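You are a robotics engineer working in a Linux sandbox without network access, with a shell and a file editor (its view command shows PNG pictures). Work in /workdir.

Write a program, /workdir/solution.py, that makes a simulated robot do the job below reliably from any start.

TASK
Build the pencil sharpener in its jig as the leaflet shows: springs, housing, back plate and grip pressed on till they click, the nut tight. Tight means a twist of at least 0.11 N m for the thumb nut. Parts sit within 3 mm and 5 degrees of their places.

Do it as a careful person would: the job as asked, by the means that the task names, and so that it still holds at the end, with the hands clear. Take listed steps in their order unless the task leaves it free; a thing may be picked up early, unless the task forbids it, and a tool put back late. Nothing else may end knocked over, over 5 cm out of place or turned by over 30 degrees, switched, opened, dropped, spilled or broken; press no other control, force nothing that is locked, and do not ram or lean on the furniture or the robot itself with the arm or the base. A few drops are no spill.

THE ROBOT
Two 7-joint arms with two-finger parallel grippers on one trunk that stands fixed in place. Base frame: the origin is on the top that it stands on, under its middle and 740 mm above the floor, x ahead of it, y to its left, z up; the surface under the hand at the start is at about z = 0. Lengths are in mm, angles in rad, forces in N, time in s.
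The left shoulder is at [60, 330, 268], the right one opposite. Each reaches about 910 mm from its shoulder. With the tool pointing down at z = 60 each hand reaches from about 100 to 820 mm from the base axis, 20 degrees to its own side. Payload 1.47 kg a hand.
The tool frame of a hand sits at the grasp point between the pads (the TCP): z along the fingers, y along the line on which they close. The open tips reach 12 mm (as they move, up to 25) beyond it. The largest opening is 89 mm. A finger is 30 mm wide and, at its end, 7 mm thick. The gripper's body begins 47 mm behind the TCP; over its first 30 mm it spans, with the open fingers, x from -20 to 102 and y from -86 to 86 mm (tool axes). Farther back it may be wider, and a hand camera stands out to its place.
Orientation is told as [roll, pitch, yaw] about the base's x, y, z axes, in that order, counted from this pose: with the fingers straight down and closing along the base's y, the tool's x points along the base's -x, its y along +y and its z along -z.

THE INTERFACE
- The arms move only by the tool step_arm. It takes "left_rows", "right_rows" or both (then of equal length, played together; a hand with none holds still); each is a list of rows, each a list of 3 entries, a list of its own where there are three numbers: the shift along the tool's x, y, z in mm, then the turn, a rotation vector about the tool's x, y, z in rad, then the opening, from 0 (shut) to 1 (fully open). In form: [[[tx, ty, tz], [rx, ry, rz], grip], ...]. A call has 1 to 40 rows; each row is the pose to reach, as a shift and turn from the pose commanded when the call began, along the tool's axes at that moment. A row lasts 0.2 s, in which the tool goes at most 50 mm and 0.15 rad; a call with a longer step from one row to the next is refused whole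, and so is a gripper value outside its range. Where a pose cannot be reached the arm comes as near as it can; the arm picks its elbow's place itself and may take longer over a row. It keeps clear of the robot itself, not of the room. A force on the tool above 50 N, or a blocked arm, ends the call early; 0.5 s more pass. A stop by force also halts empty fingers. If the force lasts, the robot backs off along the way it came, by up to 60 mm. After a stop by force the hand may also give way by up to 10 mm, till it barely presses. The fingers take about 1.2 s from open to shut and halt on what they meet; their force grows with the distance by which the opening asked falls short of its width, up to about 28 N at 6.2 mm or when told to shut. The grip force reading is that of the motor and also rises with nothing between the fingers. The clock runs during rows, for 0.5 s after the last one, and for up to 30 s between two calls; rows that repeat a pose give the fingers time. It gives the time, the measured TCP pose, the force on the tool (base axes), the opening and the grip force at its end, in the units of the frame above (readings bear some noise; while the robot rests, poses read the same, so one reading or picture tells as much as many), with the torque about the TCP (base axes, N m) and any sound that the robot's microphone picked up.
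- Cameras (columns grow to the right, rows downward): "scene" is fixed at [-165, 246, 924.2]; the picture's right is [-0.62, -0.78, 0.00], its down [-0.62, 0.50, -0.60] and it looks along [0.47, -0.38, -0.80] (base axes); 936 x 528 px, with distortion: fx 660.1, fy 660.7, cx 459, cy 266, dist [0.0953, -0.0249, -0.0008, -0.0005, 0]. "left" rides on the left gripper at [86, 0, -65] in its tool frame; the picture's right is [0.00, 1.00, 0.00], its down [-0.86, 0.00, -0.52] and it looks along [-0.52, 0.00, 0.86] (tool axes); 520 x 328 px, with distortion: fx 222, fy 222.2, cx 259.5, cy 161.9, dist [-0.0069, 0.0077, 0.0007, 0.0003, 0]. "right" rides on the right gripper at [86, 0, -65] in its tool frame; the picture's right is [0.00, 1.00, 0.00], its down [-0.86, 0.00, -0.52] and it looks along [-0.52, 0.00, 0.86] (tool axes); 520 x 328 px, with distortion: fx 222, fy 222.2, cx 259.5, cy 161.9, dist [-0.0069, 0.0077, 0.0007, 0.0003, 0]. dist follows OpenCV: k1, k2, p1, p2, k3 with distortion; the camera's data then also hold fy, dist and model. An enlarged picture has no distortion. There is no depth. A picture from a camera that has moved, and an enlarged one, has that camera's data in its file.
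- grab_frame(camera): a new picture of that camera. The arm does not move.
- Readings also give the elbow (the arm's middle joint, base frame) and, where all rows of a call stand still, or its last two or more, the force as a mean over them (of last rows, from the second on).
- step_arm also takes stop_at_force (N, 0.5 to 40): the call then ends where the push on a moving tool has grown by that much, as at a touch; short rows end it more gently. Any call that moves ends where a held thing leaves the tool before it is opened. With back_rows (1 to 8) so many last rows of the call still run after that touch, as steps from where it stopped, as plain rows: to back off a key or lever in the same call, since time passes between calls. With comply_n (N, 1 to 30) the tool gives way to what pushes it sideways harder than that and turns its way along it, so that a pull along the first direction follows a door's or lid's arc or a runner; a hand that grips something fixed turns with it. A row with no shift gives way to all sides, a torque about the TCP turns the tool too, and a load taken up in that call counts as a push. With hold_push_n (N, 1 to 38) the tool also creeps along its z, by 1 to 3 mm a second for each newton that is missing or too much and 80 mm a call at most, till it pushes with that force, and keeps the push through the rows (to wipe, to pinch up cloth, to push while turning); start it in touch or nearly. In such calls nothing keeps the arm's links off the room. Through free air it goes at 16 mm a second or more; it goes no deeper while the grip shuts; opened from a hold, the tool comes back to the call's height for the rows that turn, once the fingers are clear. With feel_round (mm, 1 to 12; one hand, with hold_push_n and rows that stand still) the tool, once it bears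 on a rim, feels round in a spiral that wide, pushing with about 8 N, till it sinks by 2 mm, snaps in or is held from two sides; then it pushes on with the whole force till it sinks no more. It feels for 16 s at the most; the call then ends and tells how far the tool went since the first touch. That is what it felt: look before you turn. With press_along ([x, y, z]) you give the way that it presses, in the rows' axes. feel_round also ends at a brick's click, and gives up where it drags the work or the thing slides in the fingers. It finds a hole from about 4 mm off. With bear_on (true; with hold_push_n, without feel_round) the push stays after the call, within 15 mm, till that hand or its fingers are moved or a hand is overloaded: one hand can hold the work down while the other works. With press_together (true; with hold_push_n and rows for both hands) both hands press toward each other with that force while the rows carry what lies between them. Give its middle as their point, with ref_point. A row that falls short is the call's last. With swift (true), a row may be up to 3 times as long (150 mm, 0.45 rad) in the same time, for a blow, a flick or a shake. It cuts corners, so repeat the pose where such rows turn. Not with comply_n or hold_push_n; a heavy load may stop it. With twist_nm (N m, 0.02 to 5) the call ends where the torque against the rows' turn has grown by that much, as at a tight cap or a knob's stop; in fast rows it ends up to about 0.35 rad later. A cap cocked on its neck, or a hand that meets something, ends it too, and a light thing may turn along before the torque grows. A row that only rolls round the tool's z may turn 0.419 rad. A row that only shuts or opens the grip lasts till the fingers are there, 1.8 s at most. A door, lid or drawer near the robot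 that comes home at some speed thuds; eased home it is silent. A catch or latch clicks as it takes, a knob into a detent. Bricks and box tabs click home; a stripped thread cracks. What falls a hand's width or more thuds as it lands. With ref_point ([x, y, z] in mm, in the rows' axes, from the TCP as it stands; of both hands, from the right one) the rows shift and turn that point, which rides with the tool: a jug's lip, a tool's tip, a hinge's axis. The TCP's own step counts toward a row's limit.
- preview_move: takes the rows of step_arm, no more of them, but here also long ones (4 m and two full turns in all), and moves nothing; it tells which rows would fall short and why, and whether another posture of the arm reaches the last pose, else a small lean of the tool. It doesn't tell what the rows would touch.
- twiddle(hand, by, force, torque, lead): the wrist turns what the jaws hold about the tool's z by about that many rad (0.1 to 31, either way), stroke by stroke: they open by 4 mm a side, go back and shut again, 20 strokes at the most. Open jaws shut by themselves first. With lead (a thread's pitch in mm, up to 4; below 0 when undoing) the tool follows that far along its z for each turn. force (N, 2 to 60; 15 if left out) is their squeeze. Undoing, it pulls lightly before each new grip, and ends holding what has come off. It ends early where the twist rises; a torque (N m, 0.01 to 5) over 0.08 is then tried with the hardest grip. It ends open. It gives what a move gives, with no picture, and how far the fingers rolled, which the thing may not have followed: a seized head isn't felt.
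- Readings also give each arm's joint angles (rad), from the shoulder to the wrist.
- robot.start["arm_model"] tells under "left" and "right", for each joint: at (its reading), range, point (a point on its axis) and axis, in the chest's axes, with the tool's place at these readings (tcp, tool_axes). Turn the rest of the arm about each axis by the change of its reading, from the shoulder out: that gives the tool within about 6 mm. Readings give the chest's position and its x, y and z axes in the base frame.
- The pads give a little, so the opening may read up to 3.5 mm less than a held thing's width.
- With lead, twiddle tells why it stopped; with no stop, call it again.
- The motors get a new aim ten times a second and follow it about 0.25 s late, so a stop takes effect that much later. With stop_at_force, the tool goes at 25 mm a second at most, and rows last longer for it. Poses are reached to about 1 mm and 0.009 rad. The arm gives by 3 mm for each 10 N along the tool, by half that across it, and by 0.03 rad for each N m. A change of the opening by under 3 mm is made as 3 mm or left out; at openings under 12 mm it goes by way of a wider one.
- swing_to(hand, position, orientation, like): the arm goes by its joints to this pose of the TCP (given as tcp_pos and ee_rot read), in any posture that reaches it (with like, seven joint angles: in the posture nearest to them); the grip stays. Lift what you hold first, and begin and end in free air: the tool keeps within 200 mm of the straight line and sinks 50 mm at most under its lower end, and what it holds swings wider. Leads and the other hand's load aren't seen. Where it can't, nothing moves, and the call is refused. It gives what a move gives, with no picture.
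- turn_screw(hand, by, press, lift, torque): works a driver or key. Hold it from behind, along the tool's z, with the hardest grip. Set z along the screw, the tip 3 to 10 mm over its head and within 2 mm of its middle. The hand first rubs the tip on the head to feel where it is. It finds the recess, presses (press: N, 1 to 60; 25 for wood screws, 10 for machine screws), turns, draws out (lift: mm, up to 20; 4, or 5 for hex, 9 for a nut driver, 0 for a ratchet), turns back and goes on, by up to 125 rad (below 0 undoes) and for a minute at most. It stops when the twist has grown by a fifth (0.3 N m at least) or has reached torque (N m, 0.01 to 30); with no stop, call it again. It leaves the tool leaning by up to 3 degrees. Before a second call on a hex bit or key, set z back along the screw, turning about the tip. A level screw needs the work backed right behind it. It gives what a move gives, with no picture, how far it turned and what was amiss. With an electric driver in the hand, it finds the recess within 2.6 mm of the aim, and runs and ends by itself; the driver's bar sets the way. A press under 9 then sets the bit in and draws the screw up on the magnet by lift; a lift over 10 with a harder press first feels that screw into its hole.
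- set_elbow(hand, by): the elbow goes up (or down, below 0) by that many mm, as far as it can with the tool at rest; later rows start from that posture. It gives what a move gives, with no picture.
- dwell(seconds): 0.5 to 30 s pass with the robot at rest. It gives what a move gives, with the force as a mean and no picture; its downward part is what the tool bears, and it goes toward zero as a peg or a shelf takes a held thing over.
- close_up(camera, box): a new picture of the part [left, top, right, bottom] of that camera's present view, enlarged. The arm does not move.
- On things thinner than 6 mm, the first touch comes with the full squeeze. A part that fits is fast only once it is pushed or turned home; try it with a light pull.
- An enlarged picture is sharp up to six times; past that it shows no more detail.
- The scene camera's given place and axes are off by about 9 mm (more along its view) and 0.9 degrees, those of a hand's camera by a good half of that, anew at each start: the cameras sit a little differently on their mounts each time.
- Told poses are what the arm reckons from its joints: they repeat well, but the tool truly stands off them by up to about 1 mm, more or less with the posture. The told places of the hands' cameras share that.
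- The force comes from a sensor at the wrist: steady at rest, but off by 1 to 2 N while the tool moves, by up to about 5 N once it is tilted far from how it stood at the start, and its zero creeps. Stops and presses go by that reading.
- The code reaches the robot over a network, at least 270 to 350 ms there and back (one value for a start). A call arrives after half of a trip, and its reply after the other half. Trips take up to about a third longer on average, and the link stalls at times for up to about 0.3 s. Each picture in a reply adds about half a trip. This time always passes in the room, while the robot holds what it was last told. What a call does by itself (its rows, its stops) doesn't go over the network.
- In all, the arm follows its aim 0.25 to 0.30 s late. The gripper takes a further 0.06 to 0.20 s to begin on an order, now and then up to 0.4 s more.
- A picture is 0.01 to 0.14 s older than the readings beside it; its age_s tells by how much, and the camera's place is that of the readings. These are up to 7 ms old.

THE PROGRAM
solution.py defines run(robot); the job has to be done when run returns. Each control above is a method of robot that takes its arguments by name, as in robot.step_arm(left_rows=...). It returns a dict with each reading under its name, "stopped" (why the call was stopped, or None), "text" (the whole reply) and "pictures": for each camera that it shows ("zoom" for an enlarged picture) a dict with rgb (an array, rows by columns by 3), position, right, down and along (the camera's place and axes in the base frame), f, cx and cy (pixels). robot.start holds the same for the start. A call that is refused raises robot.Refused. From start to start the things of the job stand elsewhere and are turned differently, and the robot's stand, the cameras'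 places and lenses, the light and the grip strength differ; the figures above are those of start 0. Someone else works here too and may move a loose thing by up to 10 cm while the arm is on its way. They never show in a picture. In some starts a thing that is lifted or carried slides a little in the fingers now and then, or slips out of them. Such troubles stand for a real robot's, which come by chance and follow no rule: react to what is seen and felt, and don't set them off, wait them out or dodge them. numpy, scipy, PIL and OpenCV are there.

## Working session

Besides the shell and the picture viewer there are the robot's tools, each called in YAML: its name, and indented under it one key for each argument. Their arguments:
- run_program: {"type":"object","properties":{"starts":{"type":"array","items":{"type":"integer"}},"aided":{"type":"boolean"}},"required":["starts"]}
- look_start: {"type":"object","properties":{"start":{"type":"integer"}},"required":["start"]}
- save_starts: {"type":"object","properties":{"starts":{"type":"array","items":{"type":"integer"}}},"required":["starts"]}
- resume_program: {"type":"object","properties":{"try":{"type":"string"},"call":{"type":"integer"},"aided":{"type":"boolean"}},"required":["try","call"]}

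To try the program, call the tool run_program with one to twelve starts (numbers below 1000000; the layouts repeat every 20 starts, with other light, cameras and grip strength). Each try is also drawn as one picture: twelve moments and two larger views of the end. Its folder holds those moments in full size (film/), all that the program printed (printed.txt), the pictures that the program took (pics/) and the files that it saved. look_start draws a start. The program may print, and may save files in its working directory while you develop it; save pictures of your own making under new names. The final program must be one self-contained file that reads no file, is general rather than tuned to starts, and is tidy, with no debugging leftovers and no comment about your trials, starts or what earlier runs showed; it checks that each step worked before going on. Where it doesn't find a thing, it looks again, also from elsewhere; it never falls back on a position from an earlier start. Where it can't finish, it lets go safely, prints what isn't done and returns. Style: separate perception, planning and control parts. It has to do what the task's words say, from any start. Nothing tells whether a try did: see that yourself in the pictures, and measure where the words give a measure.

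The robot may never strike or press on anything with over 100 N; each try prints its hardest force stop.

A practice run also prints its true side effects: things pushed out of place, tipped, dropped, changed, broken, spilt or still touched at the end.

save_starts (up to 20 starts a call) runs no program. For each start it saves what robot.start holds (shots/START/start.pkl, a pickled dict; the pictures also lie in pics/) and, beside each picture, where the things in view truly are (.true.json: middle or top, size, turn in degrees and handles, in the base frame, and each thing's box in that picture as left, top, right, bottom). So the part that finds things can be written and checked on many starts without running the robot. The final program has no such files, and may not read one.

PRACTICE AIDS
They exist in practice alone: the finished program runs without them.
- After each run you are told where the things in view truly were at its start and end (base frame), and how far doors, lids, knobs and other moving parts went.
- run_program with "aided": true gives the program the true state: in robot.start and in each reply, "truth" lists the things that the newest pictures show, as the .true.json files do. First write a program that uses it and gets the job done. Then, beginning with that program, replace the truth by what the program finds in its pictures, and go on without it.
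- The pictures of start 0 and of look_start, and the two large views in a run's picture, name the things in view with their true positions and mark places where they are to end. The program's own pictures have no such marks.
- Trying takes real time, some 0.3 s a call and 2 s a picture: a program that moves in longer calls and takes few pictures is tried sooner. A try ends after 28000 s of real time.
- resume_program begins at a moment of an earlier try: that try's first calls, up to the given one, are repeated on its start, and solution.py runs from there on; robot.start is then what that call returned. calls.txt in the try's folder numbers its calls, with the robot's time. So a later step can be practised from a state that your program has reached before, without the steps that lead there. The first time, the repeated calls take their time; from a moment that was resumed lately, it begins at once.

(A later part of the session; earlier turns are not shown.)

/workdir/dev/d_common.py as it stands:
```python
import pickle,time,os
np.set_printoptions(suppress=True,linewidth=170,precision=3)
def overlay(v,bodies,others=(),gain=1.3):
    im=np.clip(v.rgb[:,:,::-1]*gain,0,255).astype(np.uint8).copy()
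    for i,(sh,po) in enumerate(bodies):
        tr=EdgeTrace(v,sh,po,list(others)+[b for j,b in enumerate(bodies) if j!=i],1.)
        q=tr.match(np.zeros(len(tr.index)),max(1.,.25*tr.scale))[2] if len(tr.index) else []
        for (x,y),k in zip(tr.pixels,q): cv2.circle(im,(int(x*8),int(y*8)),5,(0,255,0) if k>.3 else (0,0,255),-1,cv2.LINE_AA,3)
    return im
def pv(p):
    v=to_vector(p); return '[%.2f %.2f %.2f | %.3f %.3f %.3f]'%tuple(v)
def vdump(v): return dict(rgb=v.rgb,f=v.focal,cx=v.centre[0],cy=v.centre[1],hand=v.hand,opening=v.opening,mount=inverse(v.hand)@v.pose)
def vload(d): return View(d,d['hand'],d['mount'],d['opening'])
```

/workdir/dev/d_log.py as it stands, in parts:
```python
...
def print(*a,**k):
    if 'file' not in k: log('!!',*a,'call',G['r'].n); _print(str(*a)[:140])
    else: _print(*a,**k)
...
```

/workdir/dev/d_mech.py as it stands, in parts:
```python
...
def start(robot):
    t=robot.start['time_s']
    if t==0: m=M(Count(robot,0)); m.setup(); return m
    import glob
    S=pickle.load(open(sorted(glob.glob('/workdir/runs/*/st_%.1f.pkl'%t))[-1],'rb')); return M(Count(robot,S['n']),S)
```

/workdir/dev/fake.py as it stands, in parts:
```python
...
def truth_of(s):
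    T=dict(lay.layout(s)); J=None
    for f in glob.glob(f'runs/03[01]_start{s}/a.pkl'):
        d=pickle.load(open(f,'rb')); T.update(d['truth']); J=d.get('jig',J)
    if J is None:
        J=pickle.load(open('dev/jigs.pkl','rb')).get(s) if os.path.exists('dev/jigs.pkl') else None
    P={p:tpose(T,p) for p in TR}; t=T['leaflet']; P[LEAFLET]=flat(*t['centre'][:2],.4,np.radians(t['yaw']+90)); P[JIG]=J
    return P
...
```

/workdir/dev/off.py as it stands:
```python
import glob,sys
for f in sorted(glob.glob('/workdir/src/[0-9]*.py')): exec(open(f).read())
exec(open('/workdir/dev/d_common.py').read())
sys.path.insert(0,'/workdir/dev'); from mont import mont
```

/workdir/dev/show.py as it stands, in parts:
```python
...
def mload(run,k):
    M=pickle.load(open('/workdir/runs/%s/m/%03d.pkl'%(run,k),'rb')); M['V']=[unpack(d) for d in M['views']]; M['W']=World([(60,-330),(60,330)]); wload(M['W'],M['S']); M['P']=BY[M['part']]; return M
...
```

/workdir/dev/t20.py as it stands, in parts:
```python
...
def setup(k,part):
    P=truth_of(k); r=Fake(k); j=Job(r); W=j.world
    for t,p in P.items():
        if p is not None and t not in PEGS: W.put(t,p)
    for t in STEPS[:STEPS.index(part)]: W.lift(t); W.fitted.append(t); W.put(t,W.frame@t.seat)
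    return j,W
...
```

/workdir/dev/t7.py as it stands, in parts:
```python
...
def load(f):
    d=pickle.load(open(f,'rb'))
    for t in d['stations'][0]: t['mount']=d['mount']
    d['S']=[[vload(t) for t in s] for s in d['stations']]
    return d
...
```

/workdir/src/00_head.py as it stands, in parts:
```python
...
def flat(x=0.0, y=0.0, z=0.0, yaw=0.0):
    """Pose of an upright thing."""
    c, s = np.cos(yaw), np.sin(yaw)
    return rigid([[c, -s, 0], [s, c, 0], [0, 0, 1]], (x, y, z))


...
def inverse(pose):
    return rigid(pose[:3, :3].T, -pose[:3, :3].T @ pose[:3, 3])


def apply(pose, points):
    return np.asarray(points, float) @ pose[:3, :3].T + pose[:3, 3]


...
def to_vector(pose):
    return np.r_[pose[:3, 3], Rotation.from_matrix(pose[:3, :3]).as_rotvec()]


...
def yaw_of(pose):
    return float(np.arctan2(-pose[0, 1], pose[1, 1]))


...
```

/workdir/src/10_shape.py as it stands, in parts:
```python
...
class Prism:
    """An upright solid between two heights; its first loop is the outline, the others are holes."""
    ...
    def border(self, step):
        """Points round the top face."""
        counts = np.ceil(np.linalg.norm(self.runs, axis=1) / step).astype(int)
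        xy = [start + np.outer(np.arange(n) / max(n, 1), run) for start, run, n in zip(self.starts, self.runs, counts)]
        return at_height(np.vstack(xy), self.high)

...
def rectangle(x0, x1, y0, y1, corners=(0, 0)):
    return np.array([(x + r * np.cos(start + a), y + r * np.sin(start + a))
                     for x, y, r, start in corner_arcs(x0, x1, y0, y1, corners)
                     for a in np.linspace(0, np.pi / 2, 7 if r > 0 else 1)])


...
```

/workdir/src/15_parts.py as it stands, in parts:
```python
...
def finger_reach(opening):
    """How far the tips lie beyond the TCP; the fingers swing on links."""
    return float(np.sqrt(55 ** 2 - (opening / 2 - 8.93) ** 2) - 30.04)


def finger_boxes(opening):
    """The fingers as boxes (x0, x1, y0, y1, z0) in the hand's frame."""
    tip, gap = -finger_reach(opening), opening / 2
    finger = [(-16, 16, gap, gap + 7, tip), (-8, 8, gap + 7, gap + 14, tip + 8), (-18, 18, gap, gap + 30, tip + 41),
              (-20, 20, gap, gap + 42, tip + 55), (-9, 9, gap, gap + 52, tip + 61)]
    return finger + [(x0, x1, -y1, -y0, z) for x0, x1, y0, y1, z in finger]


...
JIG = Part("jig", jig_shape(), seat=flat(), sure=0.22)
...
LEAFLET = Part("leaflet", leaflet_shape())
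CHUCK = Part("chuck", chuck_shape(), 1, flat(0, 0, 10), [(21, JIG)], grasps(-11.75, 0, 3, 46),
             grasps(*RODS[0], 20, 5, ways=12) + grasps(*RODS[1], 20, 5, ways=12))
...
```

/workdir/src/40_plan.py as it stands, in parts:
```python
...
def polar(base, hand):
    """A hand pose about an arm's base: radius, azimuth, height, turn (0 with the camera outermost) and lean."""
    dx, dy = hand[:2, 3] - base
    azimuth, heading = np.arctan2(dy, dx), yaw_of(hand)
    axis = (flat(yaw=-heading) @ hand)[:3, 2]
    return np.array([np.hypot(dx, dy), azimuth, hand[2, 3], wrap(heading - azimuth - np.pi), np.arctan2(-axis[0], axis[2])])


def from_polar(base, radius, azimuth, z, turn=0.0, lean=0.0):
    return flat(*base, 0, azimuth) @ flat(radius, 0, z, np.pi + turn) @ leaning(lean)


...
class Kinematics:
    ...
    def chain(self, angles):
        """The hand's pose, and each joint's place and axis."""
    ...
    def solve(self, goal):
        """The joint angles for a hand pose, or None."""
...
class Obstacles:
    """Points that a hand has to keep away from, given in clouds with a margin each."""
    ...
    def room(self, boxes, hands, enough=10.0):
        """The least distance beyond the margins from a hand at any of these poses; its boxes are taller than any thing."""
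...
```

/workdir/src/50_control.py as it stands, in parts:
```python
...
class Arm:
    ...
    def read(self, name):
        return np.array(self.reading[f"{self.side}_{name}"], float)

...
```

```bash
cd /workdir; cut -c1-330 runs/042_start12/log.txt | tail -45; echo; cut -c1-330 runs/042_start3/log.txt | tail -50
```

```text
== find the jig call 0 t 0.0 real 0 cpu 1 pics 0
  001 spot jig 0.71 [248.2 -176.1 0.4|0.000 0.000 0.009]  
   survey missing [] t17.6
   calibrate right [-1.8 2.5 1.3|0.001 -0.006 0.006] jig [245.7 -170.4 0.4|0.000 0.000 -0.000]
== saved after find the jig call 48
== find the parts call 48 t 78.4 real 99 cpu 10 pics 13
  002 spot front plate 0.79 [221.1 130.1 0.4|0.000 0.000 0.298]  
  003 spot pegged block 0.78 [292.5 -378.5 0.4|-0.000 -0.000 -1.655]  
  005 spot back plate 0.90 [314.7 -17.1 0.4|0.000 0.000 1.770]  
  006 spot chuck 0.78 [86.5 -85.1 0.4|0.000 0.000 0.367]  
  007 spot ring gear 0.80 [147.5 -403.4 0.4|0.000 0.000 2.972]  
  008 spot drawer 0.53 [188.1 -54.5 0.4|0.000 0.000 0.030]  
  009 spot crank 0.85 [206.4 -471.5 0.4|0.000 0.000 1.622]  
  010 spot grip 0.59 [158.8 -502.3 0.4|0.000 0.000 -0.000]  
  011 spot thumb nut 0.87 [72.9 -432.5 0.4|0.000 0.000 0.000]  
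  012 spot collar 0.80 [134.9 -285.6 0.4|0.000 0.000 0.000]  
  013 spot bush 0.90 [101.5 -201.4 0.4|0.000 0.000 -0.000]  
  014 spot housing 0.93 [319.2 226.7 0.4|0.000 0.000 -0.540]  
   survey missing [] t103.6
== saved after find the parts call 66
== fit the chuck call 66 t 108.9 real 155 cpu 23 pics 25
   approach right FETCH [106.58   0.53  62.74   0.     0.5 ] w18 aside12 c2.4 t125.3
  015 locate collar 0.73 [0.7 0.3 0.0|-0.000 0.000 0.000] True truth[-0.6  0.3 -0.3] yaw -92.0 tilt 0
  016 locate collar 0.69 [0.5 0.4 -0.0|-0.000 0.000 0.000] True truth[-1.2 -0.  -0.3] yaw -92.0 tilt 0
  017 locate_held collar 0.72 (firm 0.72 loose 0.73) [3.0 -0.3 -1.4|-0.003 0.013 -0.007]  truth[-1.6 -0.5 -1. ] yaw -89.0 tilt 0
   # 78 step_arm touch  [140.9, -283.3, 32.6] t 133.2
!! Setback in 'fit the chuck': a move of the right arm ended early: stopped in row 1 (right hand): the force on the tool changed by as much as was asked (hand on the robot's body); the commanded pose now lies on the row's line, as far along as the tool got. call 78
  018 locate_held collar 0.72 (firm 0.72 loose 0.73) [3.1 -0.2 -1.5|-0.003 0.014 -0.007]  truth[-1.8 -0.5 -0.4] yaw -89.0 tilt 0
   # 80 step_arm stopped in row 1 (right hand): the arm was blocked (hand on the robot's body); the commanded pose is now the measured one  [141.0, -283.2, 32.4] t 135.1
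!! Setback in 'fit the chuck': a move of the right arm ended early: stopped in row 1 (right hand): the arm was blocked (hand on the robot's body); the commanded pose is now the measured one. call 80
  019 locate_held collar 0.71 (firm 0.71 loose 0.73) [3.1 -0.3 -1.5|-0.003 0.014 -0.007]  truth[-1.7 -0.7 -0.2] yaw -89.0 tilt 0
!! Setback in 'fit the chuck': a move of the right arm ended early: the arm fell short. call 82
  020 locate_held collar 0.73 (firm 0.73 loose 0.74) [3.1 -0.3 -1.5|-0.003 0.015 -0.007]  truth[-1.8 -0.5 -0.8] yaw -89.0 tilt 0
!! Setback in 'fit the chuck': a move of the right arm ended early: the arm fell short. call 84
  021 locate_held collar 0.72 (firm 0.72 loose 0.74) [3.1 -0.2 -1.5|-0.003 0.015 -0.007]  truth[-1.9 -0.4 -0.9] yaw -89.0 tilt 0
!! Setback in 'fit the chuck': a move of the right arm ended early: the arm fell short. call 86
  022 locate_held collar 0.73 (firm 0.73 loose 0.75) [3.1 -0.2 -1.5|-0.003 0.015 -0.007]  truth[-1.9 -0.4 -0.9] yaw -89.0 tilt 1
!! Setback in 'fit the chuck': a move of the right arm ended early: the arm fell short. call 88
  023 locate_held collar 0.72 (firm 0.72 loose 0.74) [3.1 -0.3 -1.5|-0.003 0.016 -0.007]  truth[-1.9 -0.4 -0.9] yaw -89.0 tilt 1
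!! Setback in 'fit the chuck': a move of the right arm ended early: the arm fell short. call 90
  024 locate_held collar 0.72 (firm 0.72 loose 0.74) [3.1 -0.3 -1.5|-0.003 0.016 -0.007]  truth[-0.9 -0.4 -0.9] yaw -89.0 tilt 1
!! Stopped: can't fit the chuck call 93
== end call 93 t 148.7 real 214 cpu 29 pics 35

== find the jig call 0 t 0.0 real 0 cpu 0 pics 0
  001 spot jig 0.58 [275.6 126.3 0.4|0.000 0.000 -0.792]  
   survey missing [] t16.7
   calibrate right [0.0 8.5 3.3|0.002 -0.001 -0.003] jig [266.6 130.0 0.4|0.000 0.000 -0.787]
== saved after find the jig call 35
== find the parts call 35 t 66.5 real 77 cpu 9 pics 13
  002 spot front plate 0.72 [524.3 264.5 0.4|0.000 0.000 -0.817]  
  003 spot pegged block 0.69 [158.1 -65.2 0.4|-0.000 -0.000 -2.134]  
  004 spot housing 0.91 [534.4 388.6 0.4|0.000 0.000 -1.050]  
  005 spot back plate 0.86 [419.7 222.0 0.4|0.000 0.000 1.367]  
  006 spot chuck 0.70 [248.5 324.8 0.4|0.000 0.000 -0.913]  
  008 spot drawer 0.53 [297.4 242.7 0.4|0.000 0.000 -0.137]  
  012 spot collar 0.73 [168.2 62.6 0.4|0.000 0.000 0.000]  
  013 spot bush 0.82 [146.2 262.3 0.4|0.000 0.000 0.000]  
   # 48 swing_to stopped (right hand): the arm was blocked; the commanded pose is now the measured one  [16.6, -150.0, 330.6] t 103.4
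!! Setback in 'find the parts': a swing of the right arm ended early: stopped (right hand): the arm was blocked; the commanded pose is now the measured one. call 48
  016 spot grip 0.61 [15.9 -144.2 0.4|0.000 0.000 -0.000]  
   # 60 swing_to stopped (right hand): the arm was blocked; the commanded pose is now the measured one  [17.4, -149.1, 331.6] t 125.2
!! Setback in 'find the parts': a swing of the right arm ended early: stopped (right hand): the arm was blocked; the commanded pose is now the measured one. call 60
   # 72 swing_to stopped (right hand): the arm was blocked (forearm on something outside); the commanded pose is now the measured one  [17.1, -150.1, 330.5] t 146.5
!! Setback in 'find the parts': a swing of the right arm ended early: stopped (right hand): the arm was blocked (forearm on something outside); the commanded pose is now the measured one. call 72
   # 84 swing_to stopped (right hand): the arm was blocked; the commanded pose is now the measured one  [15.1, -148.8, 333.9] t 166.4
!! Setback in 'find the parts': a swing of the right arm ended early: stopped (right hand): the arm was blocked; the commanded pose is now the measured one. call 84
   # 96 swing_to stopped (right hand): the arm was blocked; the commanded pose is now the measured one  [17.8, -149.7, 329.9] t 187.6
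!! Setback in 'find the parts': a swing of the right arm ended early: stopped (right hand): the arm was blocked; the commanded pose is now the measured one. call 96
   # 108 swing_to stopped (right hand): the arm was blocked; the commanded pose is now the measured one  [17.9, -148.9, 330.4] t 208.8
!! Setback in 'find the parts': a swing of the right arm ended early: stopped (right hand): the arm was blocked; the commanded pose is now the measured one. call 108
   # 120 swing_to stopped (right hand): the arm was blocked; the commanded pose is now the measured one  [16.9, -149.7, 330.8] t 228.5
!! Setback in 'find the parts': a swing of the right arm ended early: stopped (right hand): the arm was blocked; the commanded pose is now the measured one. call 120
!! Stopped: can't find the parts call 122
== end call 122 t 232.8 real 324 cpu 55 pics 55
```

View /workdir/runs/042_start3/film.png

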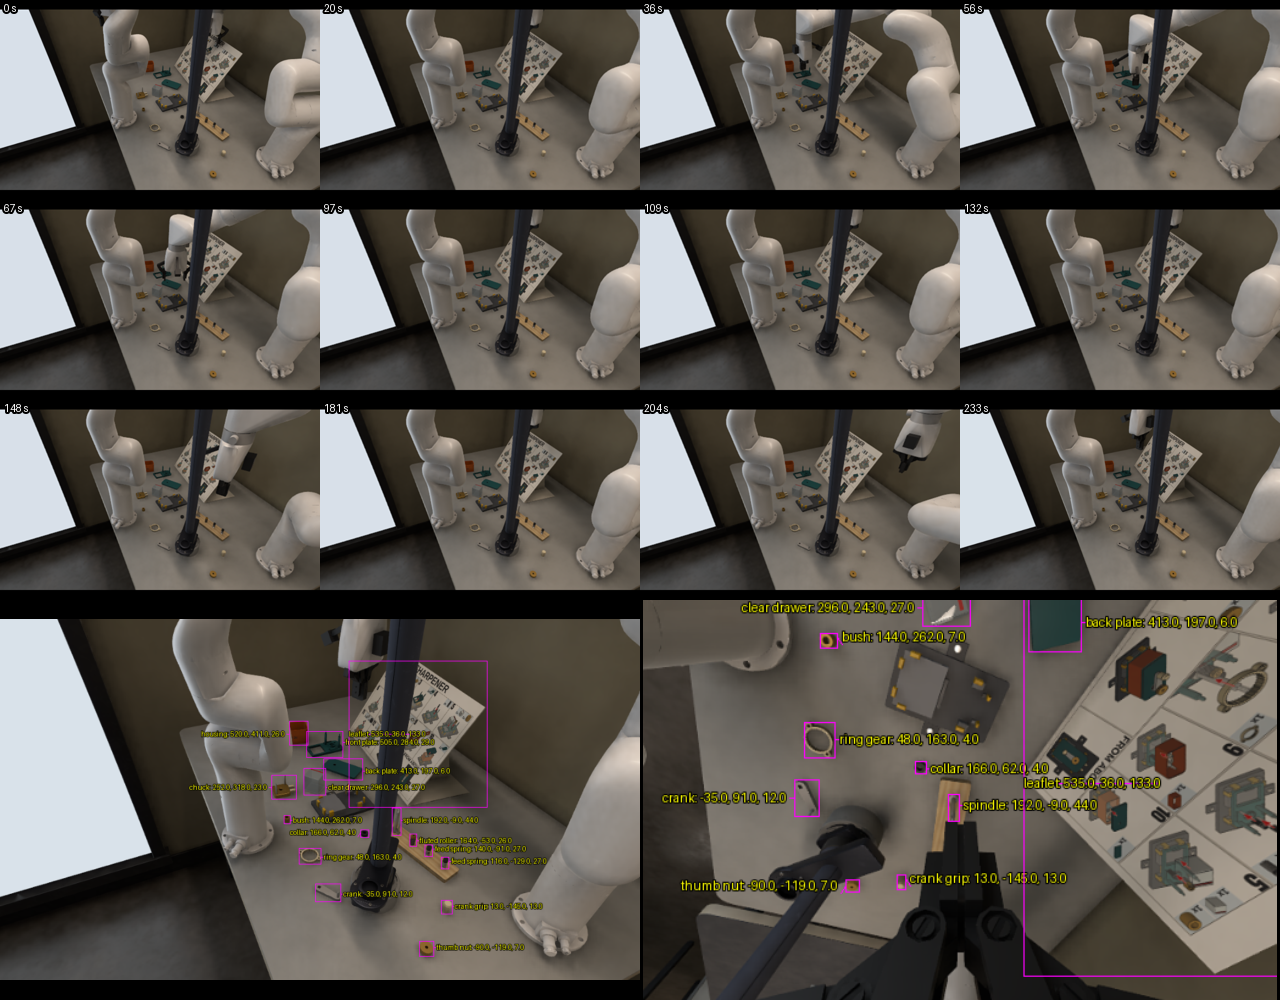

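```bash
cd /workdir; grep -n "" runs/042_start3/calls.txt | sed -n '45,50p' | cut -c1-400; cat > dev/t22.py <<'E'
import sys
sys.argv=sys.argv[:1]
exec(open('/workdir/dev/t20.py').read().split("if __name__=='__main__':\n    why")[0])
j,W=setup(3,CHUCK); arm=j.builder
print(to_vector(W.frame))
for az in (1.4,1.6,1.8,2.0,2.2):
  for r,z in ((185,330),(185,150),(185,240),(220,330),(260,330)):
    a=arm.joints.solve(from_polar(arm.base,r,az,z,0)); h,P,_=arm.joints.chain(a)
    print(az,r,z,a.round(2),apply(inverse(W.frame),P[[1,3,4,5]]).round().tolist())
for k in range(20):
    s=pickle.load(open(f'shots/{k}/start.pkl','rb')); P=truth_of(k) if k in (0,1,2,3,5,6,7,9,12,13,15,17,18,19) else None
    if P: print(k,P[JIG][:2,3].round(),apply(inverse(P[JIG]),P[LEAFLET][:3,3]).round(),round(yaw_of(inverse(P[JIG])@P[LEAFLET]),2),[apply(inverse(P[JIG]),s[n+'_elbow']).round().tolist() for n in('left','right')])
E
python dev/t22.py
```

```text
45:45 96.7 s step_arm
46:46 99.1 s swing_to
47:47 101.0 s swing_to
48:48 103.4 s swing_to
49:49 105.2 s step_arm
50:50 108.1 s swing_to
[266.5 130.1   0.4  -0.   -0.   -0.8]
1.4 185 330 [ 1.4 -1.   0.   2.5  0.   1.7 -0. ] [[180.0, -471.0, 267.0], [310.0, -654.0, 464.0], [118.0, -382.0, 576.0], [118.0, -382.0, 576.0]]
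1.4 185 150 [ 1.4 -1.1  0.   3.   0.   1.2 -0. ] [[180.0, -471.0, 267.0], [318.0, -666.0, 445.0], [118.0, -382.0, 396.0], [118.0, -382.0, 396.0]]
1.4 185 240 [ 1.4 -1.1  0.   2.8  0.   1.5 -0. ] [[180.0, -471.0, 267.0], [319.0, -667.0, 444.0], [118.0, -382.0, 486.0], [118.0, -382.0, 486.0]]
1.4 220 330 [ 1.4 -0.9  0.   2.5  0.   1.6 -0. ] [[180.0, -471.0, 267.0], [294.0, -631.0, 491.0], [98.0, -353.0, 576.0], [98.0, -353.0, 576.0]]
1.4 260 330 [ 1.4 -0.8  0.   2.4  0.   1.5 -0. ] [[180.0, -471.0, 267.0], [274.0, -603.0, 517.0], [75.0, -321.0, 576.0], [75.0, -321.0, 576.0]]
1.6 185 330 [ 1.6 -1.   0.   2.5  0.   1.7 -0. ] [[180.0, -471.0, 267.0], [344.0, -624.0, 464.0], [102.0, -396.0, 576.0], [102.0, -396.0, 576.0]]
1.6 185 150 [ 1.6 -1.1  0.   3.   0.   1.2 -0. ] [[180.0, -471.0, 267.0], [354.0, -635.0, 445.0], [101.0, -396.0, 396.0], [101.0, -396.0, 396.0]]
1.6 185 240 [ 1.6 -1.1  0.   2.8  0.   1.5 -0. ] [[180.0, -471.0, 267.0], [355.0, -635.0, 444.0], [101.0, -396.0, 486.0], [101.0, -396.0, 486.0]]
1.6 220 330 [ 1.6 -0.9  0.   2.5  0.   1.6 -0. ] [[180.0, -471.0, 267.0], [324.0, -606.0, 491.0], [76.0, -372.0, 576.0], [76.0, -372.0, 576.0]]
1.6 260 330 [ 1.6 -0.8  0.   2.4  0.   1.5 -0. ] [[180.0, -471.0, 267.0], [299.0, -582.0, 517.0], [47.0, -345.0, 576.0], [47.0, -345.0, 576.0]]
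1.8 185 330 [ 1.8 -1.   0.   2.5  0.   1.7 -0. ] [[180.0, -471.0, 267.0], [371.0, -589.0, 464.0], [88.0, -413.0, 576.0], [88.0, -413.0, 576.0]]
1.8 185 150 [ 1.8 -1.1  0.   3.   0.   1.2 -0. ] [[180.0, -471.0, 267.0], [383.0, -597.0, 445.0], [88.0, -414.0, 396.0], [88.0, -414.0, 396.0]]
1.8 185 240 [ 1.8 -1.1  0.   2.8  0.   1.5 -0. ] [[180.0, -471.0, 267.0], [384.0, -597.0, 444.0], [88.0, -413.0, 486.0], [88.0, -413.0, 486.0]]
1.8 220 330 [ 1.8 -0.9  0.   2.5  0.   1.6 -0. ] [[180.0, -471.0, 267.0], [348.0, -575.0, 491.0], [59.0, -395.0, 576.0], [59.0, -395.0, 576.0]]
1.8 260 330 [ 1.8 -0.8  0.   2.4  0.   1.5 -0. ] [[180.0, -471.0, 267.0], [319.0, -556.0, 517.0], [25.0, -374.0, 576.0], [25.0, -374.0, 576.0]]
2.0 185 330 [ 2.  -1.   0.   2.5  0.   1.7 -0. ] [[180.0, -471.0, 267.0], [390.0, -549.0, 464.0], [79.0, -433.0, 576.0], [79.0, -433.0, 576.0]]
2.0 185 150 [ 2.  -1.1  0.   3.   0.   1.2 -0. ] [[180.0, -471.0, 267.0], [404.0, -554.0, 445.0], [78.0, -433.0, 396.0], [78.0, -433.0, 396.0]]
2.0 185 240 [ 2.  -1.1  0.   2.8  0.   1.5 -0. ] [[180.0, -471.0, 267.0], [405.0, -554.0, 444.0], [79.0, -433.0, 486.0], [79.0, -433.0, 486.0]]
2.0 220 330 [ 2.  -0.9  0.   2.5  0.   1.6 -0. ] [[180.0, -471.0, 267.0], [365.0, -539.0, 491.0], [46.0, -421.0, 576.0], [46.0, -421.0, 576.0]]
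2.0 260 330 [ 2.  -0.8  0.   2.4  0.   1.5 -0. ] [[180.0, -471.0, 267.0], [333.0, -527.0, 517.0], [8.0, -407.0, 576.0], [8.0, -407.0, 576.0]]
2.2 185 330 [ 2.2 -1.   0.   2.5  0.   1.7 -0. ] [[180.0, -471.0, 267.0], [402.0, -506.0, 464.0], [73.0, -454.0, 576.0], [73.0, -454.0, 576.0]]
2.2 185 150 [ 2.2 -1.1  0.   3.   0.   1.2 -0. ] [[180.0, -471.0, 267.0], [416.0, -508.0, 445.0], [73.0, -454.0, 396.0], [73.0, -454.0, 396.0]]
2.2 185 240 [ 2.2 -1.1  0.   2.8  0.   1.5 -0. ] [[180.0, -471.0, 267.0], [417.0, -508.0, 444.0], [73.0, -454.0, 486.0], [73.0, -454.0, 486.0]]
2.2 220 330 [ 2.2 -0.9  0.   2.5  0.   1.6 -0. ] [[180.0, -471.0, 267.0], [375.0, -501.0, 491.0], [39.0, -449.0, 576.0], [39.0, -449.0, 576.0]]
2.2 260 330 [ 2.2 -0.8  0.   2.4  0.   1.5 -0. ] [[180.0, -471.0, 267.0], [341.0, -496.0, 517.0], [-1.0, -442.0, 576.0], [-1.0, -442.0, 576.0]]
0 [ 296. -120.] [ 244. -131.   -0.] 0.25 [[-174.0, 409.0, 555.0], [-214.0, -136.0, 556.0]]
1 [ 296. -120.] [290. -26.  -1.] 0.16 [[-128.0, 367.0, 532.0], [-227.0, -124.0, 553.0]]
2 [ 296. -170.] [225.  31.  -0.] 0.02 [[-114.0, 437.0, 531.0], [-241.0, -134.0, 565.0]]
3 [267. 130.] [256. 124.  -1.] -0.12 [[-273.0, -73.0, 558.0], [218.0, -320.0, 521.0]]
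5 [ 296. -120.] [225. -19.   0.] -0.17 [[-168.0, 404.0, 553.0], [-275.0, -82.0, 535.0]]
6 [ 246. -171.] [253. -55.  -0.] 0.23 [[-138.0, 448.0, 557.0], [-198.0, -134.0, 564.0]]
7 [246. -70.] [312. 100.  -1.] 0.0 [[-207.0, 430.0, 563.0], [-186.0, -404.0, 528.0]]
9 [ 245. -170.] [270. -29.   0.] 0.16 [[-133.0, 442.0, 556.0], [-199.0, -135.0, 563.0]]
12 [ 246. -170.] [243.  95.   0.] -0.09 [[-85.0, 414.0, 534.0], [-188.0, -134.0, 565.0]]
13 [ 296. -170.] [284. 129.   0.] 0.18 [[-186.0, 443.0, 556.0], [-241.0, -141.0, 564.0]]
15 [ 297. -170.] [244. 106.  -1.] 0.16 [[-131.0, 421.0, 534.0], [-266.0, -90.0, 556.0]]
17 [ 296. -120.] [249. -83.  -0.] -0.3 [[-170.0, 407.0, 555.0], [-241.0, -184.0, 563.0]]
18 [ 246. -170.] [217. -67.   0.] -0.19 [[-108.0, 443.0, 550.0], [-188.0, -139.0, 564.0]]
19 [ 296. -120.] [214. 100.  -0.] 0.0 [[-148.0, 392.0, 546.0], [-248.0, -187.0, 565.0]]
```

View /workdir/shots/3/pics/000_scene.png

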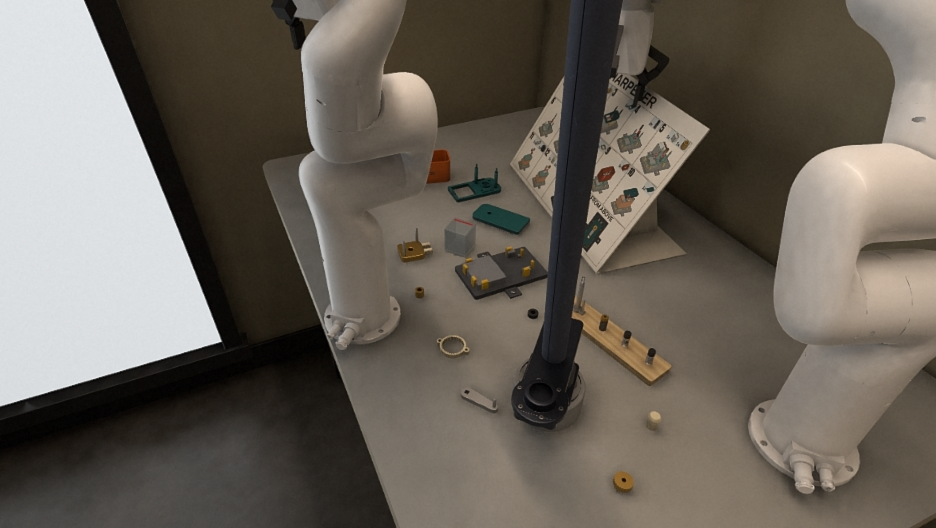

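```bash
cd /workdir; grep -A9 "FETCH.* 0.5 *\]" runs/042_start7/log.txt runs/042_start9/log.txt | cut -d- -f2- | cut -c1-250; grep -B8 -A12 "slipped" runs/042_start9/log.txt | cut -c1-250; sed -n '72,83p' runs/042_start12/calls.txt; ls runs/042_start12 runs/042_start12/film
```

```text
1.38  67.9    0.     0.5 ] w24 aside6 c5.0 t890.5
  177 locate thumb nut 0.76 [0.1 -0.3 -0.0|-0.000 -0.000 -0.000] True truth[-0.1  0.1 -1.9] yaw -100.0 tilt 0
  178 locate thumb nut 0.80 [-0.1 -0.8 -0.1|-0.000 -0.000 -0.000] True truth[-0.   0.8 -1.8] yaw -100.0 tilt 0
  179 locate_held thumb nut 0.86 (firm 0.86 loose 0.87) [-0.8 0.0 -0.1|-0.000 0.006 -0.003]  truth[-0.   0.7 -1.9] yaw -102.0 tilt 0
  180 locate_held thumb nut 0.83 (firm 0.83 loose 0.84) [-0.8 0.1 -0.1|-0.000 0.007 -0.003]  truth[-0.3  0.6 -2.2] yaw -102.0 tilt 0
   grasp w 22.1 now 22.1 F[ 0.2  0.3 -0.4]
  181 locate_held thumb nut 0.83 (firm 0.83 loose 0.84) [-0.8 0.0 -0.1|-0.000 0.007 -0.003]  truth[-0.3  0.6 -2.2] yaw -102.0 tilt 0
   # 557 step_arm touch  [288.8, -272.9, 31.0] t 919.0
   set_down [235.54   0.25  66.    -1.63   0.51]
   approach right fit [236.21   0.28  63.27   0.    -0.  ] w24 aside0.0 c0.0 t930.0
-
0.63  79.97   0.     0.5 ] w17 aside12 c2.1 t1231.1
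  200 locate grip 0.09 [-0.9 1.4 0.0|0.000 0.000 0.000] False truth[50.9  4.6  0.1] yaw -99.0 tilt 0
!! Setback in 'fit the grip': the grip isn't where it was. call 675
  201 spot grip 0.49 [188.8 -381.3 0.4|0.000 0.000 -0.000]  
   survey missing [] t1237.7
   approach right FETCH [146.99  -0.38  78.97   0.     0.3 ] w17 aside12 c0.9 t1250.8
  202 locate grip 0.53 [0.1 -0.5 -0.1|0.000 0.000 0.000] True truth[ 0.1 -0.2  0.2] yaw -99.0 tilt 0
  203 locate grip 0.59 [-0.1 0.3 -0.1|-0.000 0.000 0.000] True truth[ 0.2 -0.4  0.3] yaw -99.0 tilt 0
  204 locate_held grip 0.66 (firm 0.66 loose 0.69) [-0.0 0.1 -0.6|0.001 -0.007 -0.000]  truth[ 0.7 -0.7  0.4] yaw -99.0 tilt 0
  205 locate_held grip 0.69 (firm 0.69 loose 0.72) [-0.1 0.1 -0.7|-0.000 -0.011 -0.000]  truth[ 0.7 -0.5 -0.6] yaw -99.0 tilt 0
-
runs/042_start9/log.txt:   approach right FETCH [107.64   0.76  68.73   0.     0.5 ] w16 aside12 c2.4 t128.8
  016 locate bush 0.75 [1.3 -0.2 -0.1|0.000 -0.000 0.000] True truth[ 0.6  0.1 -0.2] yaw -87.0 tilt 0
  017 locate bush 0.74 [-0.0 -0.1 -0.0|0.000 -0.000 0.000] True truth[ 0.6  0.2 -0.2] yaw -87.0 tilt 0
  018 locate_held bush 0.81 (firm 0.81 loose 0.83) [2.4 0.3 -2.2|-0.001 0.012 -0.000]  truth[ 0.2  0.1 -0.4] yaw -87.0 tilt 1
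  019 locate_held bush 0.78 (firm 0.78 loose 0.79) [2.4 0.4 -2.2|-0.001 0.011 -0.000]  truth[0.5 0.1 0. ] yaw -88.0 tilt 1
   grasp w 16.0 now 16.0 F[ 0.1  0.4 -0.4]
  020 locate_held bush 0.78 (firm 0.78 loose 0.79) [2.4 0.4 -2.2|-0.001 0.011 -0.000]  truth[0.6 0.1 0. ] yaw -88.0 tilt 1
   # 87 step_arm touch  [145.6, -97.5, 32.7] t 154.4
   set_down [247.99   1.22  67.7   -1.25   0.51]
   approach right FETCH [315.42   1.35  95.98  -1.21  -0.  ] w5 aside0 c1.3 t165.9
== fit the bush call 261 t 426.4 real 618 cpu 49 pics 74
   approach right fit [239.74   1.28  64.11  -1.09  -0.  ] w16 aside12.7 c0.3 t435.2
  071 locate bush 0.81 [-0.1 0.1 0.0|-0.000 0.000 -0.000] True truth[ 0.5  0.6 -0.3] yaw -133.0 tilt 0
  072 locate bush 0.82 [0.4 -0.1 -0.0|-0.000 0.000 0.000] True truth[ 0.1  0.7 -0.3] yaw -133.0 tilt 0
  073 locate_held bush 0.78 (firm 0.78 loose 0.79) [-0.7 0.2 -0.3|0.002 -0.007 -0.000]  truth[ 0.2  0.8 -0.2] yaw -133.0 tilt 0
  074 locate_held bush 0.77 (firm 0.77 loose 0.78) [-0.7 0.2 -0.4|0.001 -0.007 -0.000]  truth[ 0.2  0.5 -0.3] yaw -133.0 tilt 0
   grasp w 15.7 now 15.7 F[ 0.3  0.  -0.3]
   # 276 step_arm stopped in row 9 (right hand): the held thing left the tool; the commanded pose is now the measured one  [239.1, -142.2, 126.6] t 450.9
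!! Setback in 'fit the bush': the part slipped out of the fingers. call 276
  075 spot bush 0.83 [226.8 -95.3 0.4|0.000 0.000 0.000]  
   survey missing [] t456.3
   approach right fit [284.84   1.    64.11  -1.35  -0.  ] w16 aside12.7 c1.4 t470.7
  076 locate bush 0.80 [1.0 -0.2 -0.0|-0.000 0.000 0.000] True truth[ 0.2  0.5 -0.3] yaw -71.0 tilt 180
  077 locate bush 0.82 [0.3 -0.2 -0.0|-0.000 0.000 0.000] True truth[-0.1  0.6 -0.2] yaw -71.0 tilt 180
  078 locate_held bush 0.74 (firm 0.74 loose 0.76) [-0.1 0.2 0.2|-0.001 -0.009 -0.003]  truth[ 0.3  0.9 -0.1] yaw -71.0 tilt 180
  079 locate_held bush 0.74 (firm 0.74 loose 0.76) [-0.1 0.2 0.2|-0.001 -0.011 -0.003]  truth[ 0.3  0.1 -0.4] yaw -71.0 tilt 180
   grasp w 16.0 now 16.0 F[ 0.1 -0.2 -0.4]
  080 locate_held bush 0.70 (firm 0.70 loose 0.77) [0.0 0.2 0.1|-0.002 -0.005 -0.003]  truth[ 0.3  0.7 -0.3] yaw -6.0 tilt 180
  081 locate_held bush 0.63 (firm 0.63 loose 0.67) [-0.1 0.1 0.1|-0.001 -0.007 -0.003]  truth[ 0.6 -0.1 -0.2] yaw -6.0 tilt 180
  082 locate_jig jig 0.60 [-0.1 0.1 -0.7|-0.000 0.000 0.002]  
  083 locate_fitted front plate 0.68 [-0.0 -0.0 -0.0|-0.000 0.000 0.001] seat [-0.4 -0.0 0.2|-0.000 0.000 0.000]  truth[ 0.4  0.4 -0.1] yaw -90.0 tilt 0
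72 125.3 s step_arm
73 125.6 s close_up
74 128.3 s step_arm
75 128.6 s close_up
76 131.0 s step_arm
77 131.3 s close_up
78 133.2 s step_arm
79 133.5 s close_up
80 135.1 s step_arm
81 135.4 s close_up
82 137.1 s step_arm
83 137.5 s close_up
runs/042_start12:
calls.txt
film
film.png
log.txt
m
pics
printed.txt
solution.py
st_108.9.pkl
st_78.4.pkl

runs/042_start12/film:
00_0s.png
01_12s.png
02_24s.png
03_35s.png
04_47s.png
05_59s.png
06_65s.png
07_78s.png
08_101s.png
09_116s.png
10_133s.png
11_149s.png
```

```bash
cd /workdir; cat dev/show.py; python dev/show.py 042_start12 16 17 18 24
```

```text
"""show.py run k1 k2 ... : overlays of logged measurements"""
exec(open('/workdir/dev/off.py').read())
ALL=[JIG,BLOCK,LEAFLET]+STEPS; BY={p.name:p for p in ALL}
def wload(W,S):
    W.poses={BY[n]:v for n,v in S['poses'].items()}; W.last_seen={BY[n]:v for n,v in S['last_seen'].items()}; W.pegged=[BY[n] for n in S['pegged']]; W.fitted=[BY[n] for n in S['fitted']]; W.table=S['table']
def unpack(d): return View(dict(rgb=cv2.imdecode(d['png'],1),f=d['f'],cx=d['cx'],cy=d['cy']),d['hand'],d['mount'],d['opening'])
def mload(run,k):
    M=pickle.load(open('/workdir/runs/%s/m/%03d.pkl'%(run,k),'rb')); M['V']=[unpack(d) for d in M['views']]; M['W']=World([(60,-330),(60,330)]); wload(M['W'],M['S']); M['P']=BY[M['part']]; return M
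def tile(ims,cols=2,name='/workdir/pics/o.png'):
    h,w=ims[0].shape[:2]; ims=[cv2.resize(i,(w,h)) for i in ims]
    while len(ims)%cols: ims.append(ims[0]*0)
    cv2.imwrite(name,np.vstack([np.hstack(ims[i:i+cols]) for i in range(0,len(ims),cols)]))
if __name__=='__main__':
    ims=[]
    for k in sys.argv[2:]:
        M=mload(sys.argv[1],int(k)); W=M['W']; P=M['P']
        for v in M['V'][-1:]: ims.append(overlay(v,[(W.shape(P),M['pose'])],W.around(M['pose'],*W.members(P))))
    tile(ims)
```

View /workdir/pics/o.png

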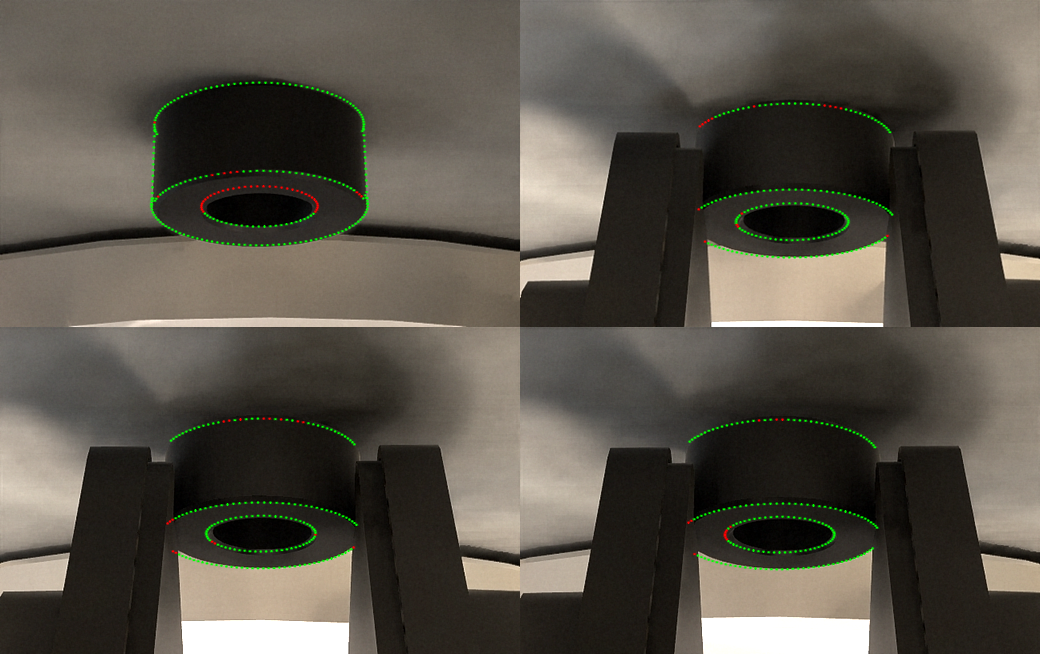

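```bash
cd /workdir; python - <<'E'
import cv2
im=cv2.imread('runs/042_start12/film.png'); print(im.shape); cv2.imwrite('pics/o2.png',im[600:])
E
```

```text
(1000, 1280, 3)
```

View /workdir/pics/o2.png

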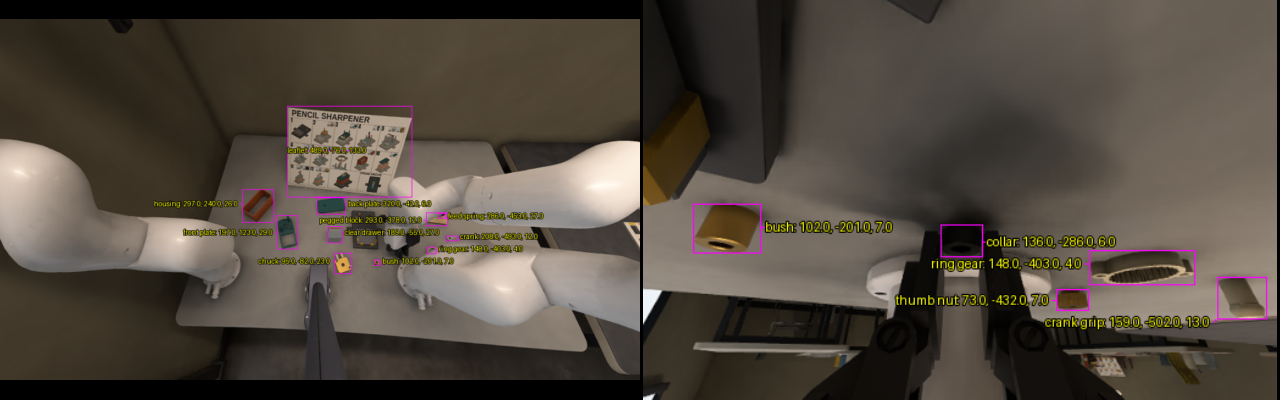

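```bash
cd /workdir; cat > dev/t23.py <<'E'
import sys
exec(open('/workdir/dev/show.py').read().split("if __name__")[0])
np.set_printoptions(suppress=True,precision=2,linewidth=200)
for run,ks in (('042_start12',(15,16,17,18,19,24)),('042_start9',(16,17,18,19)),('042_start7',(177,178,179,180))):
    for k in ks:
        M=mload(run,k); v=M['V'][-1]; b=np.array([60,-330]); o=v.opening
        tips=apply(v.hand,[(x,y,-finger_reach(o)) for x in(-16,16) for y in(-o/2,o/2)])
        print(run,k,polar(b,v.hand),'open',o,'part r',polar(b,M['pose'])[0].round(1),'tips r',np.linalg.norm(tips[:,:2]-b,axis=1),'z',tips[:,2],'sphere',np.linalg.norm(tips-(*b,58),axis=1).min().round(1))
E
python dev/t23.py
```

```text
042_start12 15 [106.61   0.53  62.8   -0.     0.5 ] open 88.5 part r 87.8 tips r [123.05 122.97  97.43  97.33] z [44.46 44.47 59.89 59.9 ] sphere 97.3
042_start12 16 [89.22  0.53 30.1  -0.    0.5 ] open 88.5 part r 88.5 tips r [107.02 106.92  82.33  82.21] z [11.77 11.76 27.2  27.19] sphere 87.8
042_start12 17 [91.96  0.52 31.1   0.02  0.49] open 16.8 part r 87.2 tips r [94.4  94.76 66.32 66.83] z [ 1.54  1.53 16.73 16.72] sphere 78.1
042_start12 18 [93.41  0.52 32.6   0.02  0.49] open 16.8 part r 88.8 tips r [96.   96.33 67.84 68.32] z [ 3.08  3.02 18.12 18.07] sphere 78.7
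042_start12 19 [93.55  0.52 32.4   0.02  0.49] open 16.8 part r 88.9 tips r [96.09 96.38 67.97 68.4 ] z [ 2.87  2.82 17.98 17.93] sphere 78.9
042_start12 24 [93.49  0.52 33.1   0.02  0.49] open 16.8 part r 88.9 tips r [96.   96.35 67.87 68.38] z [ 3.58  3.51 18.68 18.62] sphere 78.4
042_start9 16 [107.37   0.76  68.7   -0.     0.5 ] open 89.0 part r 86.5 tips r [124.08 123.74  98.49  98.03] z [50.47 50.63 65.9  66.06] sphere 98.4
042_start9 17 [87.73  0.75 32.    0.01  0.5 ] open 89.0 part r 86.4 tips r [105.57 106.07  80.93  81.55] z [13.78 13.93 29.21 29.35] sphere 85.9
042_start9 18 [90.88  0.74 32.9   0.02  0.5 ] open 16.0 part r 86.2 tips r [93.21 93.51 65.19 65.62] z [ 3.32  3.35 18.61 18.63] sphere 76.2
042_start9 19 [114.14   0.75  79.5    0.01   0.5 ] open 16.0 part r 109.3 tips r [116.3  116.48  88.34  88.56] z [49.91 49.94 65.35 65.38] sphere 88.6
042_start7 177 [102.08  -1.38  68.3    0.     0.5 ] open 88.8 part r 74.4 tips r [118.78 119.11  93.29  93.72] z [50.15 50.03 65.54 65.41] sphere 93.6
042_start7 178 [81.84 -1.38 31.2   0.    0.5 ] open 88.8 part r 75.2 tips r [100.34 100.57  76.14  76.46] z [13.05 12.93 28.43 28.31] sphere 81.7
042_start7 179 [82.06 -1.38 31.2   0.    0.5 ] open 22.1 part r 75.0 tips r [84.82 84.87 57.1  57.18] z [ 1.67  1.64 17.04 17.01] sphere 70.3
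042_start7 180 [108.49  -1.38  78.5   -0.     0.5 ] open 22.1 part r 101.5 tips r [111.12 111.11  83.24  83.22] z [48.98 48.94 64.34 64.3 ] sphere 83.5
```

```bash
cd /workdir; cat > dev/t24.py <<'E'
import sys
sys.argv=sys.argv[:1]
exec(open('/workdir/dev/t20.py').read().split("if __name__=='__main__':\n    why")[0])
exec(open('/workdir/dev/show.py').read().split("exec(open('/workdir/dev/off.py').read())")[1].split("if __name__")[0])
j,W=setup(3,CHUCK); arm=j.builder
for p in ([16.6, -150.0, 330.6],[15.1, -148.8, 333.9]):
    po=polar(arm.base,flat(*p)); a=arm.joints.solve(from_polar(arm.base,*po[:3],0)); h,P,A=arm.joints.chain(a)
    knee=P[5]+A[4]*((P[3]-P[5])@A[4]); print(po,apply(inverse(W.frame),[P[3],knee]))
for half in (49,50,51):
  pts=np.vstack([Prism([rectangle(-half,half,-half,half)],0,z).border(2) for z in np.arange(12,60,3)])+(60,-330,0); ob=Obstacles([(pts,0.)])
  for run,ks in (('042_start12',(17,18,24)),('042_start9',(18,)),('042_start7',(179,))):
    for k in ks:
        v=mload(run,k)['V'][-1]; print(half,run,k,round(ob.room(finger_boxes(v.opening),[v.hand]),1),end='; ')
  print()
print(arm.base,j.helper.base)
E
python dev/t24.py
```

```text
[185.2   1.8 330.6   1.3  -0. ] [[ 371.4 -587.3  463.9]
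 [ 378.4 -591.5  540.9]]
[186.7   1.8 333.9   1.3  -0. ] [[ 370.5 -585.1  466. ]
 [ 377.8 -589.4  543.1]]
49 042_start12 17 1.3; 49 042_start12 18 1.9; 49 042_start12 24 2.2; 49 042_start9 18 0.7; 49 042_start7 179 2.9; 
50 042_start12 17 0.3; 50 042_start12 18 0.9; 50 042_start12 24 1.2; 50 042_start9 18 0.4; 50 042_start7 179 1.9; 
51 042_start12 17 -1.0; 51 042_start12 18 0.3; 51 042_start12 24 0.7; 51 042_start9 18 -1.0; 51 042_start7 179 1.2; 
[  60. -330.] [ 60. 330.]
```

```bash
cd /workdir; cat > dev/t24.py <<'E'
import sys
sys.argv=sys.argv[:1]
exec(open('/workdir/dev/t20.py').read().split("if __name__=='__main__':\n    why")[0])
np.set_printoptions(precision=3)
j,W=setup(3,CHUCK); arm=j.builder; K=arm.joints
print(K.limits.T); L=K.limits.copy(); K.limits=K.limits+(-1,1)
for lean,r in ((0,170),(0,208),(.15,130),(.15,168),(.3,104),(.3,142),(.45,91),(.5,82),(.6,81)):
    for t in (0,.5,1.):
        print(lean,r,t,K.solve(from_polar(arm.base,r,0,30,t,lean)))
E
python dev/t24.py
```

```text
[[-3.054 -2.025 -3.054 -0.052 -3.054 -1.658 -3.054]
 [ 3.054  2.059  3.054  3.159  3.054  3.107  3.054]]
0 170 0 [-0.    -0.744  0.     3.3    0.     0.586 -0.   ]
0 170 0.5 [ 0.    -0.744  0.     3.3    0.     0.586 -0.5  ]
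0 170 1.0 [ 0.    -0.744  0.     3.3    0.     0.586 -1.   ]
0 208 0 [-0.    -0.462  0.     3.165  0.     0.439 -0.   ]
0 208 0.5 [ 0.    -0.462  0.     3.165  0.     0.439 -0.5  ]
0 208 1.0 [ 0.    -0.463  0.     3.165  0.     0.439 -1.   ]
0.15 130 0 [-0.    -0.848  0.     3.304  0.     0.836 -0.   ]
0.15 130 0.5 [ 0.084 -0.883  0.     3.318 -0.081  0.846 -0.359]
0.15 130 1.0 [ 0.16  -1.005  0.     3.36  -0.143  0.891 -0.744]
0.15 168 0 [-0.    -0.536  0.     3.169  0.     0.658 -0.   ]
0.15 168 0.5 [ 0.056 -0.554  0.     3.182 -0.106  0.652 -0.355]
0.15 168 1.0 [ 0.1   -0.61   0.     3.22  -0.198  0.635 -0.733]
0.3 104 0 [-0.    -0.745  0.     3.256  0.     0.93  -0.   ]
0.3 104 0.5 [ 0.175 -0.791  0.     3.276 -0.116  0.945 -0.244]
0.3 104 1.0 [ 0.35  -0.959  0.     3.338 -0.212  1.014 -0.515]
0.3 142 0 [-0.    -0.482  0.     3.125  0.     0.798 -0.   ]
0.3 142 0.5 [ 0.13  -0.511  0.     3.146 -0.151  0.793 -0.249]
0.3 142 1.0 [ 0.246 -0.606  0.     3.207 -0.291  0.784 -0.522]
0.45 91 0 [-0.    -0.535  0.     3.169  0.     0.957 -0.   ]
0.45 91 0.5 [ 0.24  -0.571  0.     3.191 -0.137  0.964 -0.156]
0.45 91 1.0 [ 0.485 -0.698  0.     3.255 -0.258  0.997 -0.329]
0.5 82 0 [-0.    -0.497  0.     3.157 -0.     0.981 -0.   ]
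0.5 82 0.5 [ 0.268 -0.531  0.     3.178 -0.133  0.987 -0.131]
0.5 82 1.0 [ 0.543 -0.648  0.     3.241 -0.251  1.018 -0.274]
0.6 81 0 [-0.    -0.335  0.     3.078 -0.     0.998 -0.   ]
0.6 81 0.5 [ 0.291 -0.362  0.     3.099 -0.14   0.998 -0.097]
0.6 81 1.0 [ 0.588 -0.451  0.     3.162 -0.271  1.007 -0.199]
```

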